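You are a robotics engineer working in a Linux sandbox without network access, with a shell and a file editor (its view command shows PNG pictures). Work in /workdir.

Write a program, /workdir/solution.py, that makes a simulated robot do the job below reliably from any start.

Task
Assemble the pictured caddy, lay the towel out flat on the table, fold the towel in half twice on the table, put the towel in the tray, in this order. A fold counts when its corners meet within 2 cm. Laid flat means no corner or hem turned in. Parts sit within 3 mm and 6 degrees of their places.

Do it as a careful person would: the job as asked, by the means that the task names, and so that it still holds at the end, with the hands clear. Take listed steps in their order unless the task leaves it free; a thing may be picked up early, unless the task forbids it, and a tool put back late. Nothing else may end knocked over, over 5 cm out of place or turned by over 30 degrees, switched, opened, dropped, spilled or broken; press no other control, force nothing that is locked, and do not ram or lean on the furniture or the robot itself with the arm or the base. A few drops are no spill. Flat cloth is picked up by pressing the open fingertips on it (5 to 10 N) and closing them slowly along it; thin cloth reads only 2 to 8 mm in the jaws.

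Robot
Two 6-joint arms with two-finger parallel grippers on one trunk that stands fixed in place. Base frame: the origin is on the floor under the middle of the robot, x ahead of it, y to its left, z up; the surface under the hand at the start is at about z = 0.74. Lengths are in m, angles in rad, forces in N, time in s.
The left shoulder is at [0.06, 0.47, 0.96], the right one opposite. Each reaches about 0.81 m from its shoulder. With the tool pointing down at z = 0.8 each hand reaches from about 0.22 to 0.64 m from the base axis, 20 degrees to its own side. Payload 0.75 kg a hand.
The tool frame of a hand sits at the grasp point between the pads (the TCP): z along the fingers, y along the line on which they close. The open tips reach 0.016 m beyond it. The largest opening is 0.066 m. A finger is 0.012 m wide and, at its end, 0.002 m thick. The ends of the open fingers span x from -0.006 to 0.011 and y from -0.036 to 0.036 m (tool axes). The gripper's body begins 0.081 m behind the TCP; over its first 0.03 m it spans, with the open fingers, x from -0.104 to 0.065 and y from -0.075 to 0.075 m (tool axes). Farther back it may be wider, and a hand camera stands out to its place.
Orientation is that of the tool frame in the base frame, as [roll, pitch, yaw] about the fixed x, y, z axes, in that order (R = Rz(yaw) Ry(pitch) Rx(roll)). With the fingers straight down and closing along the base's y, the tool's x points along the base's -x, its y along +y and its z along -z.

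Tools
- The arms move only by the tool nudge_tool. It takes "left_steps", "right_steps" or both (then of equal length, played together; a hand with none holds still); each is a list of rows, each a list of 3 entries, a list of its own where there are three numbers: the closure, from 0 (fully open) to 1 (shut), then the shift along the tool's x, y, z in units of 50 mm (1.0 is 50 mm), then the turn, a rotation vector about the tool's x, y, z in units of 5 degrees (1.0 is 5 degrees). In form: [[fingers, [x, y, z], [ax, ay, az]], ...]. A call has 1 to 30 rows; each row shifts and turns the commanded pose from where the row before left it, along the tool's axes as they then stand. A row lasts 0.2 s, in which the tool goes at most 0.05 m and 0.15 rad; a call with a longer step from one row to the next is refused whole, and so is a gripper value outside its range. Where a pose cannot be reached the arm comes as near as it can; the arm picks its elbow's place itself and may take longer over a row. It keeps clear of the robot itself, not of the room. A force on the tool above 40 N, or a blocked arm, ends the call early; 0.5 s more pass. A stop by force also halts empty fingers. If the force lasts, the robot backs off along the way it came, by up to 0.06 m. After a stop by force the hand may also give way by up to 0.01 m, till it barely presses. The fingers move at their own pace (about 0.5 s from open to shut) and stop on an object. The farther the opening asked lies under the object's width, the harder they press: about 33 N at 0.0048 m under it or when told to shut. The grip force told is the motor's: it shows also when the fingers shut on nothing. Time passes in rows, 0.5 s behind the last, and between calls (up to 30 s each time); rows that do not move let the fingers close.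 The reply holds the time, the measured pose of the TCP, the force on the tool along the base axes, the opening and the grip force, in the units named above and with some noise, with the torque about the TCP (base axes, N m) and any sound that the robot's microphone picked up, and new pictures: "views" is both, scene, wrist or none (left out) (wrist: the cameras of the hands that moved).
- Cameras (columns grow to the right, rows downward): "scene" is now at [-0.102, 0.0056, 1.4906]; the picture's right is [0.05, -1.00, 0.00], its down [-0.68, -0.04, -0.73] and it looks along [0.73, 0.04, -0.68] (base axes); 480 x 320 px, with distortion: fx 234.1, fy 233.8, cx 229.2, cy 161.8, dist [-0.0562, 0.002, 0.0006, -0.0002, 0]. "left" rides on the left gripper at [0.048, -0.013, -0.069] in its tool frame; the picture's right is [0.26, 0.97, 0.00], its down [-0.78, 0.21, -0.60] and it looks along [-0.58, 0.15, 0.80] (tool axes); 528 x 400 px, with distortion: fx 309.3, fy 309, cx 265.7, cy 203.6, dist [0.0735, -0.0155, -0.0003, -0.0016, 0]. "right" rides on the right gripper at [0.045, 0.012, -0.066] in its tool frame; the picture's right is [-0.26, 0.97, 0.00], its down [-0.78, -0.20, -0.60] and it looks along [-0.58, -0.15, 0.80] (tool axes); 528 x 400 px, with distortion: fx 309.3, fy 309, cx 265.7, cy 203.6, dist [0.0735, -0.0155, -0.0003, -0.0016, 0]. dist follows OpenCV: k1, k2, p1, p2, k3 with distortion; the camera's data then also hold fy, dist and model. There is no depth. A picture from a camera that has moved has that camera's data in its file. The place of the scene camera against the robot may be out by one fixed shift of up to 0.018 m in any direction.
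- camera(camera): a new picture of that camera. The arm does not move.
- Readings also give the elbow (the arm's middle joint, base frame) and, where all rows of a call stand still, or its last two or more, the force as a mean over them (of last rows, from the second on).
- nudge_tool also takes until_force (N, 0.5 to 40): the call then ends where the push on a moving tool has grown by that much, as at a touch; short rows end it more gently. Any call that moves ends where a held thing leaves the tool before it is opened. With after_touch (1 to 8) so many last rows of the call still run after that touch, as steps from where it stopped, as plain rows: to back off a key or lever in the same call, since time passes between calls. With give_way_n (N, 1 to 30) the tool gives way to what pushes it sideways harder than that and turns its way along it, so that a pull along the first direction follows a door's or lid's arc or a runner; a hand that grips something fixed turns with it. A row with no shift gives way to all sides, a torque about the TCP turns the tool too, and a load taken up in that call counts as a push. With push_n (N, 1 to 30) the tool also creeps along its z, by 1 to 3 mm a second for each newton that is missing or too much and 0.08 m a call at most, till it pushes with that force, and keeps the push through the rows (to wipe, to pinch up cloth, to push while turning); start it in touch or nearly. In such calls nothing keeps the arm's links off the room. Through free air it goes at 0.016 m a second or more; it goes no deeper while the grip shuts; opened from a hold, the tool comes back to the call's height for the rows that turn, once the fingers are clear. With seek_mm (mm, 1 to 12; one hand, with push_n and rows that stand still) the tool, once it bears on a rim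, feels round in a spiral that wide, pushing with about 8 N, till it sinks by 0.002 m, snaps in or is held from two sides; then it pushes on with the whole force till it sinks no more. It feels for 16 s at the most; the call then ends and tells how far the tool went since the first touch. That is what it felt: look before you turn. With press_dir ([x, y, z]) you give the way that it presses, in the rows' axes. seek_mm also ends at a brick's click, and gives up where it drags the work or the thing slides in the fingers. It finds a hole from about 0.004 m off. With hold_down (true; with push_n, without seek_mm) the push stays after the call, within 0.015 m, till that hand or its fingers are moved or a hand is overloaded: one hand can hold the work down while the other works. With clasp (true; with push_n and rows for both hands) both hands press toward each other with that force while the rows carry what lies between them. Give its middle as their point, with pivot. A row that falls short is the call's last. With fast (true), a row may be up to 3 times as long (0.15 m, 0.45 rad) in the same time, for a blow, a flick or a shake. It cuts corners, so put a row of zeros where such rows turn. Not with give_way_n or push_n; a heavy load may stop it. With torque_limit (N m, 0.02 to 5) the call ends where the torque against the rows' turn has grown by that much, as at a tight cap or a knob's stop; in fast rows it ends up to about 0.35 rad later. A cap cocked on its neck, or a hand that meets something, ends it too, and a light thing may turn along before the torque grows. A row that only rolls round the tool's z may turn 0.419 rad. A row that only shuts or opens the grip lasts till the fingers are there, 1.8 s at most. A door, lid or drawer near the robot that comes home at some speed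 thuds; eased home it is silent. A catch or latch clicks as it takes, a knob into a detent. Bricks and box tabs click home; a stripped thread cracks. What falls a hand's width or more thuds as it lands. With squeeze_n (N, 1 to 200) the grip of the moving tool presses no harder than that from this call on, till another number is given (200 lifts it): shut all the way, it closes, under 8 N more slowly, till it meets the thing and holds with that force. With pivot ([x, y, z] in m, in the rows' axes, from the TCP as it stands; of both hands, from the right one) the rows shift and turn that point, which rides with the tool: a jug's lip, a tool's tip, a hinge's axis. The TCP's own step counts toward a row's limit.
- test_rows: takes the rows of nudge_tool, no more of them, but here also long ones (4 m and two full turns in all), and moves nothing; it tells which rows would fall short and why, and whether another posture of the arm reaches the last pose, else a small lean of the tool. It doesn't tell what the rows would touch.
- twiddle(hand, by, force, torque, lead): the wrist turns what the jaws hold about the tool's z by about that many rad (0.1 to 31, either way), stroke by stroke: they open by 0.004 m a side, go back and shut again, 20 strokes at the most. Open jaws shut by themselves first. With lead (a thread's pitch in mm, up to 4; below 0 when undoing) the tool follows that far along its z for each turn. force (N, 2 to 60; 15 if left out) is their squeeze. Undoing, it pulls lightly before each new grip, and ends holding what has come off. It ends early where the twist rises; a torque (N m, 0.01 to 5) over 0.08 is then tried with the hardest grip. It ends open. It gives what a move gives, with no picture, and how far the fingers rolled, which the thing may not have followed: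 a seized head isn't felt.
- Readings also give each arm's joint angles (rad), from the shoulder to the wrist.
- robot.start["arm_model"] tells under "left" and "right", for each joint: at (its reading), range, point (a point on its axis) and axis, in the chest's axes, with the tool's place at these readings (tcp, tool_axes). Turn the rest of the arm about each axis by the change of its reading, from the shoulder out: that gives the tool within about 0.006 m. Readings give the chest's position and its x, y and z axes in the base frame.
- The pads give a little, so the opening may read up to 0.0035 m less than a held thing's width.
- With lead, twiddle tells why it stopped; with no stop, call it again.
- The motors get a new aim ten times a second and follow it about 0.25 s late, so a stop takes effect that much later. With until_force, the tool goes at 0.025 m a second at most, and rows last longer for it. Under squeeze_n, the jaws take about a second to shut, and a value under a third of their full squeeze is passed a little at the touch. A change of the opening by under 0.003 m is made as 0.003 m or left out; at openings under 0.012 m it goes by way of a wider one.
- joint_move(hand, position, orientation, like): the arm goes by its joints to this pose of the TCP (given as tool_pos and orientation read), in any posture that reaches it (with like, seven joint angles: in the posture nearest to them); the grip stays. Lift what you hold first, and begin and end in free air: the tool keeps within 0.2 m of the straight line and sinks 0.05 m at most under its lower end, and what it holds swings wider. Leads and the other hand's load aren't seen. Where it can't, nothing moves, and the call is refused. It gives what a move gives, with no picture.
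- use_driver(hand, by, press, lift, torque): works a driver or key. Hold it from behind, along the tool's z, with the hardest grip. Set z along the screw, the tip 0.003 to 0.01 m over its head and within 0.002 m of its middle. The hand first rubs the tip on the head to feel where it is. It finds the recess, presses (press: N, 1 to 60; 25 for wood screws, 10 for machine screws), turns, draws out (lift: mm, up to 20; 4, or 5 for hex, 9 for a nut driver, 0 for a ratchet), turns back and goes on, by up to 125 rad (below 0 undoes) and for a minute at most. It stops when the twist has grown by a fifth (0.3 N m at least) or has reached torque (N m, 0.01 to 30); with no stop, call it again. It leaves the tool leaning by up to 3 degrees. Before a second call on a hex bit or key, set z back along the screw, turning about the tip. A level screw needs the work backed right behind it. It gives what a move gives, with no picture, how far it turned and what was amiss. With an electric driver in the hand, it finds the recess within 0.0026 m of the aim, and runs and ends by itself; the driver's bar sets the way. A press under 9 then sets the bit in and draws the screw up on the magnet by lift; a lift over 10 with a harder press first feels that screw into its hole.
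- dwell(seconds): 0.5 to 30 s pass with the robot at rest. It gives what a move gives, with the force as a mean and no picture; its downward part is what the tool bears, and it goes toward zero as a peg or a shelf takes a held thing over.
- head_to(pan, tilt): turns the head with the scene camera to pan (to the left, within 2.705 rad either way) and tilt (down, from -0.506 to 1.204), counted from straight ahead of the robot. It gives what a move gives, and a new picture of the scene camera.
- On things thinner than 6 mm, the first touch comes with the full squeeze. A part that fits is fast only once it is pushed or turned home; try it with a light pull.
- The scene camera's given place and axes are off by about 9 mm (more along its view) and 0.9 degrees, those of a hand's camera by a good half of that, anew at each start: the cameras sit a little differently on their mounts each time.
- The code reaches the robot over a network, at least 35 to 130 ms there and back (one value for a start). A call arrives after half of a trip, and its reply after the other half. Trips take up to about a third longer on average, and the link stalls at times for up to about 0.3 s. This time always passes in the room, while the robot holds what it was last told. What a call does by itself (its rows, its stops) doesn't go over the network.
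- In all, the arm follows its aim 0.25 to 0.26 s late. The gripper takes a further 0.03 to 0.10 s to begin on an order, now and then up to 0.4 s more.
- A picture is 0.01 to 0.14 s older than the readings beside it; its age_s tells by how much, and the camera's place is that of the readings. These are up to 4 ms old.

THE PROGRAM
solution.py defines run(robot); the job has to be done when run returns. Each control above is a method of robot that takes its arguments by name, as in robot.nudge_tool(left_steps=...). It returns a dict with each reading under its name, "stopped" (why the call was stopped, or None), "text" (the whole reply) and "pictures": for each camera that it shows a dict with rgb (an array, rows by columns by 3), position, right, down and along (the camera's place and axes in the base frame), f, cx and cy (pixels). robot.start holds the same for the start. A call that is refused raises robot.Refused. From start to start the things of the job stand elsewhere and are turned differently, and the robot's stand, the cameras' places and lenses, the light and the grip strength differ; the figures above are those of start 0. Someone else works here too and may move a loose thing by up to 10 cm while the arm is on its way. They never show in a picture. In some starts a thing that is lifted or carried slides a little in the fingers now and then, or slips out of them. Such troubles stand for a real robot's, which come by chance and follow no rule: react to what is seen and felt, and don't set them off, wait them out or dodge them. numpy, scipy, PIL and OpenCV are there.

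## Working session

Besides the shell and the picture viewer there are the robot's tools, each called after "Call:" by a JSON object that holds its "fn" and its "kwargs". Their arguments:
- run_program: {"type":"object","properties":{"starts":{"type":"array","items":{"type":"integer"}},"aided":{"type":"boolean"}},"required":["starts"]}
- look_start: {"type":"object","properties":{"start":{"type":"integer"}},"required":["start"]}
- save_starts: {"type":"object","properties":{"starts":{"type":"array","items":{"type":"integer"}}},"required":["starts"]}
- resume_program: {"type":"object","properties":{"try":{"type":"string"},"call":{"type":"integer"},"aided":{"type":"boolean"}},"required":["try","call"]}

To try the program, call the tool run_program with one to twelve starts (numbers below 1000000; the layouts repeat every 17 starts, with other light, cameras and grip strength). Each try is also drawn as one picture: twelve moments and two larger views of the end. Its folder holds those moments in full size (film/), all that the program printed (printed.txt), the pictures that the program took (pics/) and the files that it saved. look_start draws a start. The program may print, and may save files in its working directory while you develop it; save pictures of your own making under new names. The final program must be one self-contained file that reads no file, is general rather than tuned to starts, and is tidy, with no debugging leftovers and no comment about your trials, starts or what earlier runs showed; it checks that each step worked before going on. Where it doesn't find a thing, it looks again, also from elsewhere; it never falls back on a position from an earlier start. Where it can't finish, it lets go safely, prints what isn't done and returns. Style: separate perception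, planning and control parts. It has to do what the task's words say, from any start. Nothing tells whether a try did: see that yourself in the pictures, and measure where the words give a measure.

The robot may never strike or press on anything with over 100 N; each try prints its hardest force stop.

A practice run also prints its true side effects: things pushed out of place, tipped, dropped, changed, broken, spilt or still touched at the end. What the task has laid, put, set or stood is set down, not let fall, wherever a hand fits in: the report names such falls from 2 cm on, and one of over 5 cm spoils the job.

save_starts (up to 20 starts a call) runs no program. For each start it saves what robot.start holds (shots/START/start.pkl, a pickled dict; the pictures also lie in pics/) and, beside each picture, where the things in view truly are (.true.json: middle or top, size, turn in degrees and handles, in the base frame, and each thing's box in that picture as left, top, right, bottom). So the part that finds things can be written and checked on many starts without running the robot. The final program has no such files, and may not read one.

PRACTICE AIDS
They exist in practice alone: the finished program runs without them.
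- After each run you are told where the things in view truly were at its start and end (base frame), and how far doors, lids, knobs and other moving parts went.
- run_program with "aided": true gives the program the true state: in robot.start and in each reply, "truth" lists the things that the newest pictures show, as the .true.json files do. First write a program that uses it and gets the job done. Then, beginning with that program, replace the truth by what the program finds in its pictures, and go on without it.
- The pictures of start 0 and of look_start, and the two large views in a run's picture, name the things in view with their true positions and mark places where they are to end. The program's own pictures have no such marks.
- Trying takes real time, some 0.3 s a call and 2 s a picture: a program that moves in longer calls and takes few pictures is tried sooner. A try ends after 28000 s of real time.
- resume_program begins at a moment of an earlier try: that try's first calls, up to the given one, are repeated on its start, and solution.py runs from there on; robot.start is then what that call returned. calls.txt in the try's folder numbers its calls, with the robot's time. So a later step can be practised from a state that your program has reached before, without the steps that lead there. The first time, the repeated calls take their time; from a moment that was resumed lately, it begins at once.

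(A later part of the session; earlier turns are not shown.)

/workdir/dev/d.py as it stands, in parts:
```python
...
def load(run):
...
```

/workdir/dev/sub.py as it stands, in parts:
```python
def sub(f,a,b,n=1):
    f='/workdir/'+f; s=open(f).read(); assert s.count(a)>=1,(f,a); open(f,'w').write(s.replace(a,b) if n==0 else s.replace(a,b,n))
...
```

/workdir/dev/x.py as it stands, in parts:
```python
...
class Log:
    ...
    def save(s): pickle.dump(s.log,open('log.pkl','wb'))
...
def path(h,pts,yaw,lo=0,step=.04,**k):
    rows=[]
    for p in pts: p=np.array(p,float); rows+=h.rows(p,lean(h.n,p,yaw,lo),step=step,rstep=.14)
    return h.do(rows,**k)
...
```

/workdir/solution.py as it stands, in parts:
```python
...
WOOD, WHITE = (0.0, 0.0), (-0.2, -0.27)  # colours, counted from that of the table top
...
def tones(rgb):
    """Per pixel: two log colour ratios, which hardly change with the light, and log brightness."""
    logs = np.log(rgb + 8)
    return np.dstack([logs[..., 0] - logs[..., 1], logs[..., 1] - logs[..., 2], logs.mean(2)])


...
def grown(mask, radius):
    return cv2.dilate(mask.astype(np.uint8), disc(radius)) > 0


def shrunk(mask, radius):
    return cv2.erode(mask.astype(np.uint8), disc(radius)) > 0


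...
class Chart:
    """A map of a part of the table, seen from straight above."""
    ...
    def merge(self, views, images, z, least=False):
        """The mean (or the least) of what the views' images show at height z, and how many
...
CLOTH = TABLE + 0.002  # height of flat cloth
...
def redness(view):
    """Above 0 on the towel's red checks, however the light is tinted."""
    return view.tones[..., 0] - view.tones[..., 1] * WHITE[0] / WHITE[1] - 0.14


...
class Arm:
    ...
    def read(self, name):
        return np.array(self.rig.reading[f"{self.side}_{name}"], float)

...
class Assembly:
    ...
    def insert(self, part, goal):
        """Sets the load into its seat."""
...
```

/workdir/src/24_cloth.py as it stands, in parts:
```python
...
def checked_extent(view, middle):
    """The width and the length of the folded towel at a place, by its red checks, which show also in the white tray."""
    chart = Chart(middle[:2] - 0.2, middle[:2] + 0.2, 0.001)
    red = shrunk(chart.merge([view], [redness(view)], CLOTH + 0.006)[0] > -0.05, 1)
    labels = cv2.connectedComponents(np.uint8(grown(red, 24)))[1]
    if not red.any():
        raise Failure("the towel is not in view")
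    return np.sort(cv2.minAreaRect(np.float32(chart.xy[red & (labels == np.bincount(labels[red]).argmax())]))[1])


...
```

```bash
cd /workdir; grep -n "\.wood" solution.py; cat > dev/t137.py <<'E'
import sys,glob,json; sys.path.insert(0,'/workdir')
from solution import *
from PIL import Image
class V: pass
def view(f,wood=None):
    j=json.load(open(f[:-3]+'json')); rgb=np.array(Image.open(f).convert('RGB')); v=V(); v.rgb=rgb
    v.smooth=cv2.GaussianBlur(rgb.astype(np.float32),(0,0),.8); t=tones(v.smooth)
    R=np.array([j['right'],j['down'],j['along']]); p=np.array(j['position']); K=np.array([[j['f'],0,j['cx']],[0,j['fy'],j['cy']],[0,0,1]])
    def project(P):
        L=(np.asarray(P,float)-p)@R.T; x=L[...,:2]/L[...,2:]; r2=(x**2).sum(-1,keepdims=True)
        return x*(1+j['dist'][0]*r2+j['dist'][1]*r2**2)*[j['f'],j['fy']]+[j['cx'],j['cy']]
    v.project=project
    value=cv2.GaussianBlur(rgb.max(2),(0,0),1.); h=grown(shrunk(value<.27*np.percentile(value,90),5),5).astype(np.uint8); h[[0,1,-1]]=h[:,[0,-1]]=1; v.clear=~grown(h,4)
    c=t[v.clear][:,:2]; ce=np.median(c[c[:,0]>np.percentile(c[:,0],70)],0)
    for _ in range(4): ce=c[np.linalg.norm(c-ce,axis=1)<.1].mean(0)
    v.wood=np.float32([*ce,0]) if wood is None else wood; v.tones=t-v.wood
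    v.tones[(v.smooth[...,0]>248)&(v.smooth[...,2]>200),:2]=WHITE
    v.p=p; return v
def ext(v,m,thr,grow):
    chart=Chart(m-.2,m+.2,.001); red=shrunk(chart.merge([v],[redness(v)],CLOTH+.006)[0]>thr,1)
    labels=cv2.connectedComponents(np.uint8(grown(red,grow)))[1]; k=red&(labels==np.bincount(labels[red]).argmax())
    return (np.sort(cv2.minAreaRect(np.float32(chart.xy[k]))[1])*1000).round().astype(int).tolist(),red,k,chart
ims=[]
for s in (34,37,40,30,32,33,38):
    fs=sorted(glob.glob(f'runs/065_start{s}/pics/*_right.png')); v=view(fs[-1])
    ch=Chart([.2,-.5],[.9,.3],.002); r=ch.merge([v],[redness(v)],CLOTH)[0]>.15; m=np.median(ch.xy[r],0)
    print(s,m.round(3),v.wood.round(2),[ext(v,m,t,g)[0] for t,g in ((-.05,24),(-.05,12),(0,28),(0,12))])
    _,red,k,chart=ext(v,m,-.05,24)
    im=np.uint8(np.dstack([chart.merge([v],[v.smooth[...,c]],CLOTH+.006)[0] for c in range(3)])); im[red]=[0,0,255]; im[k]=[0,160,0]; ims.append(im[:400,:400])
ims.append(ims[0]*0); Image.fromarray(np.vstack([np.hstack(ims[:4]),np.hstack(ims[4:])])).save('dev/m_final2.png')
E
timeout 40 python3 dev/t137.py
```

```text
267:        self.wood = np.zeros(3, np.float32)
268:        self.wood = wood_tone(View(self, picture, joints, width))
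314:        self.tones = tones(self.smooth) - camera.wood
315:        if camera.wood.any():
34 [ 0.478 -0.168] [0.2  0.29 0.  ] [[300, 399], [300, 399], [171, 239], [171, 239]]
37 [ 0.422 -0.086] [0.2  0.33 0.  ] [[399, 399], [399, 399], [167, 243], [167, 243]]
40 [ 0.448 -0.17 ] [0.22 0.34 0.  ] [[399, 399], [399, 399], [176, 237], [176, 237]]
30 [ 0.468 -0.206] [0.26 0.33 0.  ] [[399, 399], [290, 399], [172, 235], [172, 235]]
32 [ 0.474 -0.264] [0.2  0.29 0.  ] [[322, 399], [322, 399], [183, 222], [183, 222]]
33 [ 0.462 -0.24 ] [0.35 0.41 0.  ] [[302, 399], [302, 399], [165, 241], [165, 241]]
38 [ 0.434 -0.078] [0.19 0.27 0.  ] [[399, 399], [296, 399], [164, 226], [164, 226]]
```

View /workdir/dev/m_final2.png

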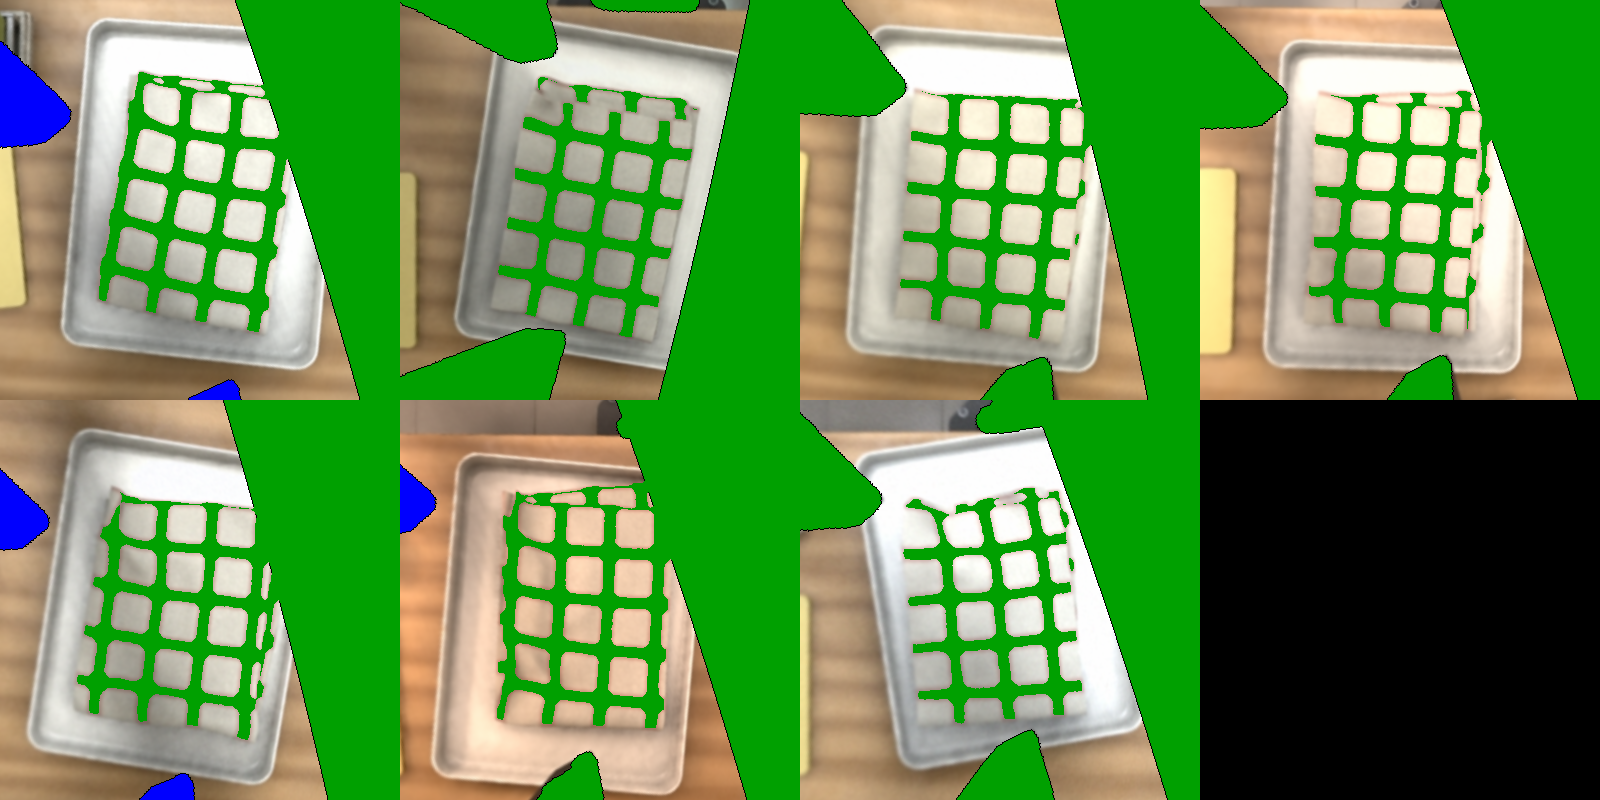

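```bash
cd /workdir; python3 - <<'E'
import sys; sys.path.insert(0,'/workdir/dev')
from sub import *
sub('src/24_cloth.py','chart.merge([view], [redness(view)], CLOTH + 0.006)[0] > -0.05, 1)','chart.merge([view], [redness(view) + 0.05], CLOTH + 0.006)[0] > 0, 1)')
E
python3 dev/build.py final; python3 -c "import solution; print(solution.ROBOT_TIME, solution.REAL_TIME)"; grep -n "redness(view) + 0.05" solution.py; diff solution.py dev/final_065.py
python3 - <<'E'
src=open('/workdir/dev/t137.py').read().split('ims=[]')[0]; exec(src)
for s in (34,37,40,30,32,33,38):
    v=view(sorted(glob.glob(f'runs/065_start{s}/pics/*_right.png'))[-1])
    ch=Chart([.2,-.5],[.9,.3],.002); r=ch.merge([v],[redness(v)],CLOTH)[0]>.15; m=np.median(ch.xy[r],0)
    print(s,(checked_extent(v,m)*1000).round())
E
grep -n "open(\|pickle\|imwrite\|truth" solution.py | head
```

```text
9000.0 24000.0
1149:    red = shrunk(chart.merge([view], [redness(view) + 0.05], CLOTH + 0.006)[0] > 0, 1)
1149c1149
<     red = shrunk(chart.merge([view], [redness(view) + 0.05], CLOTH + 0.006)[0] > 0, 1)
---
>     red = shrunk(chart.merge([view], [redness(view)], CLOTH + 0.006)[0] > -0.05, 1)
1997c1997
< ROBOT_TIME, REAL_TIME = 9000.0, 24000.0  # how long the job may take, by the robot's clock and by the computer's
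---
> ROBOT_TIME, REAL_TIME = 1450.0, 3720.0  # how long the job may take, by the robot's clock and by the computer's
34 [173. 244.]
37 [171. 244.]
40 [178. 241.]
30 [176. 242.]
32 [188. 228.]
33 [167. 245.]
38 [168. 229.]
```

View /workdir/runs/065_start34/film.png

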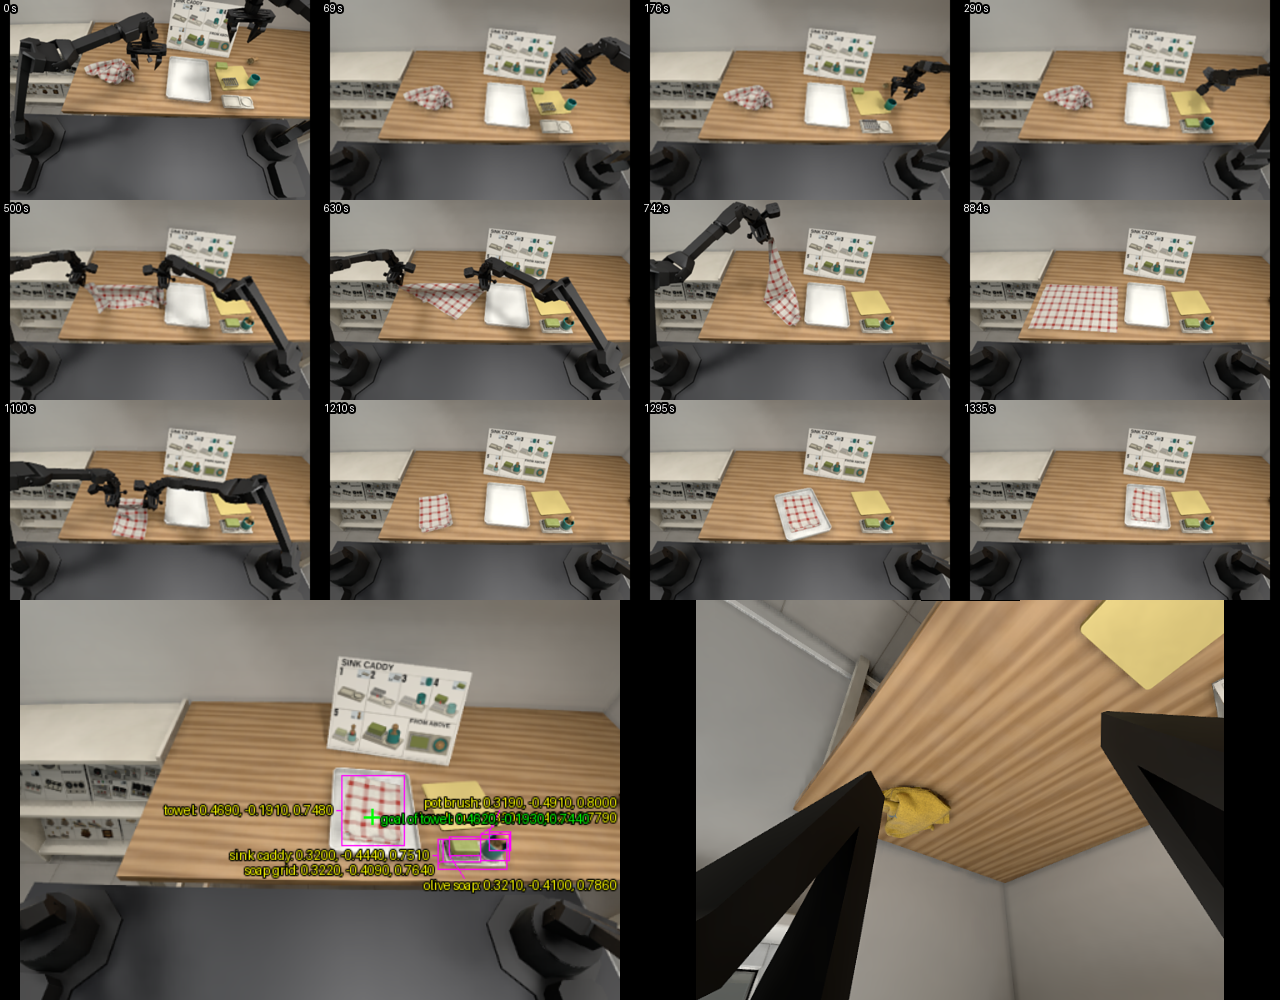

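View /workdir/runs/065_start40/film.png

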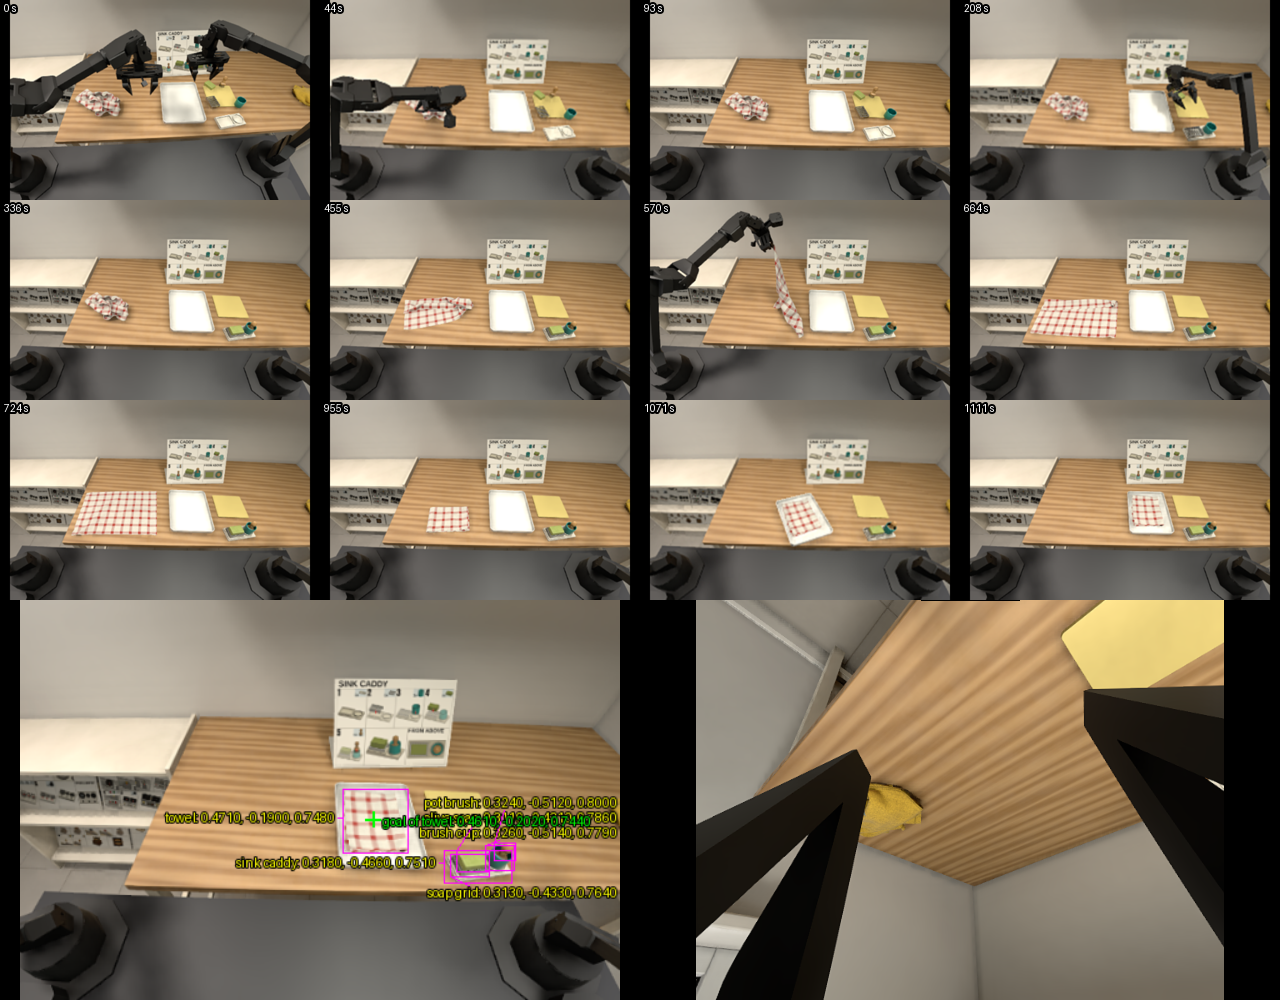

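```bash
cd /workdir; python3 -m py_compile solution.py && echo ok; head -20 solution.py; grep -n -i "debug\|trial\|earlier run\|start [0-9]" solution.py | head; grep -c "print(" solution.py; for s in 29 30 31 32 33 34 35 36 37 38 39 40; do echo "== $s"; sort runs/065_start$s/printed.txt | cut -c1-130 | uniq -c | sort -rn | head -7; done
```

```text
ok
"""Assemble the sink caddy, lay the towel flat, fold it twice and put it in the tray.

The program has five parts: geometry, perception, planning, control and the task itself.
All poses are 4 x 4 matrices in the base frame; lengths are in m, angles in rad.
"""
import collections
import contextlib
import itertools
import time

import cv2
import numpy as np
from scipy.ndimage import gaussian_filter1d, minimum_filter1d
from scipy.spatial.transform import Rotation

TABLE = 0.74        # height of the table top
FINGER_TIP = 0.016  # from the TCP to the ends of the fingers
OPENING = 0.066     # largest opening of a gripper
UP = np.array([0.0, 0.0, 1.0])

618:        trials = np.vstack([best, best[np.arange(count) % len(best)] + scale * random.normal(size=(count, 6))])
619:        columns = np.clip(2 * (np.float32(trials) @ slopes.T + reach) + 0.5, 0, 4 * reach).astype(int)
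621:        scores -= 0.001 * (trials**2).sum(1)
622:        best = trials[np.argsort(-scores)[:6]]
6
== 29
      1 trying again: the towel did not open along its diagonal
      1 trying again: a move ended early: stopped in row 9 (right hand): the force on the tool passed its limit at 40 N (the readings are 
      1 trying again: a move ended early: it fell short
      1 the towel is not done: the towel could not be laid flat
== 30
      1 trying again: a move ended early: stopped in row 8 (right hand): the force on the tool passed its limit at 40 N (the readings are 
      1 trying again: a move ended early: stopped in row 25 (right hand): the held thing left the tool; the commanded pose is now the meas
      1 trying again: a move ended early: stopped in row 16 (right hand): the held thing left the tool; the commanded pose is now the meas
      1 the towel is not done: the corners of the towel in the tray do not meet
== 31
      1 trying again: the towel is not where it was seen
      1 trying again: the left arm cannot reach [ 0.55 -0.06  0.76]
      1 trying again: the left arm cannot reach [ 0.54 -0.07  0.76]
      1 trying again: no corner of the towel was caught
      1 trying again: a move ended early: stopped in row 9 (right hand): the force on the tool passed its limit at 40 N (the readings are 
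      1 the towel is not done: the towel does not lie in the tray
== 32
      1 the towel is not done: the corners of the towel in the tray do not meet
== 33
      1 trying again: a move ended early: it fell short
      1 the towel is not done: the corners of the towel in the tray do not meet
== 34
      1 trying again: a move ended early: stopped in row 9 (right hand): the force on the tool passed its limit at 40 N (the readings are 
      1 the towel is not done: the corners of the towel in the tray do not meet
== 35
      1 trying again: a side of the towel could not be pinched up
      1 the towel is not done: the towel does not lie as it should
== 36
      2 trying again: a side of the towel could not be pinched up
      1 trying again: the left arm cannot reach [0.27 0.1  0.78]
      1 the towel is not done: the time is up
== 37
      1 the towel is not done: the corners of the towel in the tray do not meet
== 38
      1 trying again: the soap grid does not go into its seat
      1 trying again: a side of the towel could not be pinched up
      1 trying again: a move ended early: stopped in row 5 (right hand): the held thing left the tool; the commanded pose is now the measu
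      1 the towel is not done: the corners of the towel in the tray do not meet
== 39
     19 trying again: the brush is out of reach
      1 trying again: the soap grid was not caught
      1 trying again: the soap grid or the caddy was not found
      1 trying again: a move ended early: stopped in row 8 (right hand): the held thing left the tool; the commanded pose is now the measu
      1 trying again: a move ended early: stopped in row 6 (right hand): the held thing left the tool; the commanded pose is now the measu
      1 the caddy is not done: the brush could not be put in its place; the towel is not done: the towel could not be laid flat
== 40
      1 trying again: a move ended early: stopped in row 8 (right hand): the force on the tool passed its limit at 40 N (the readings are 
      1 the towel is not done: the corners of the towel in the tray do not meet
```

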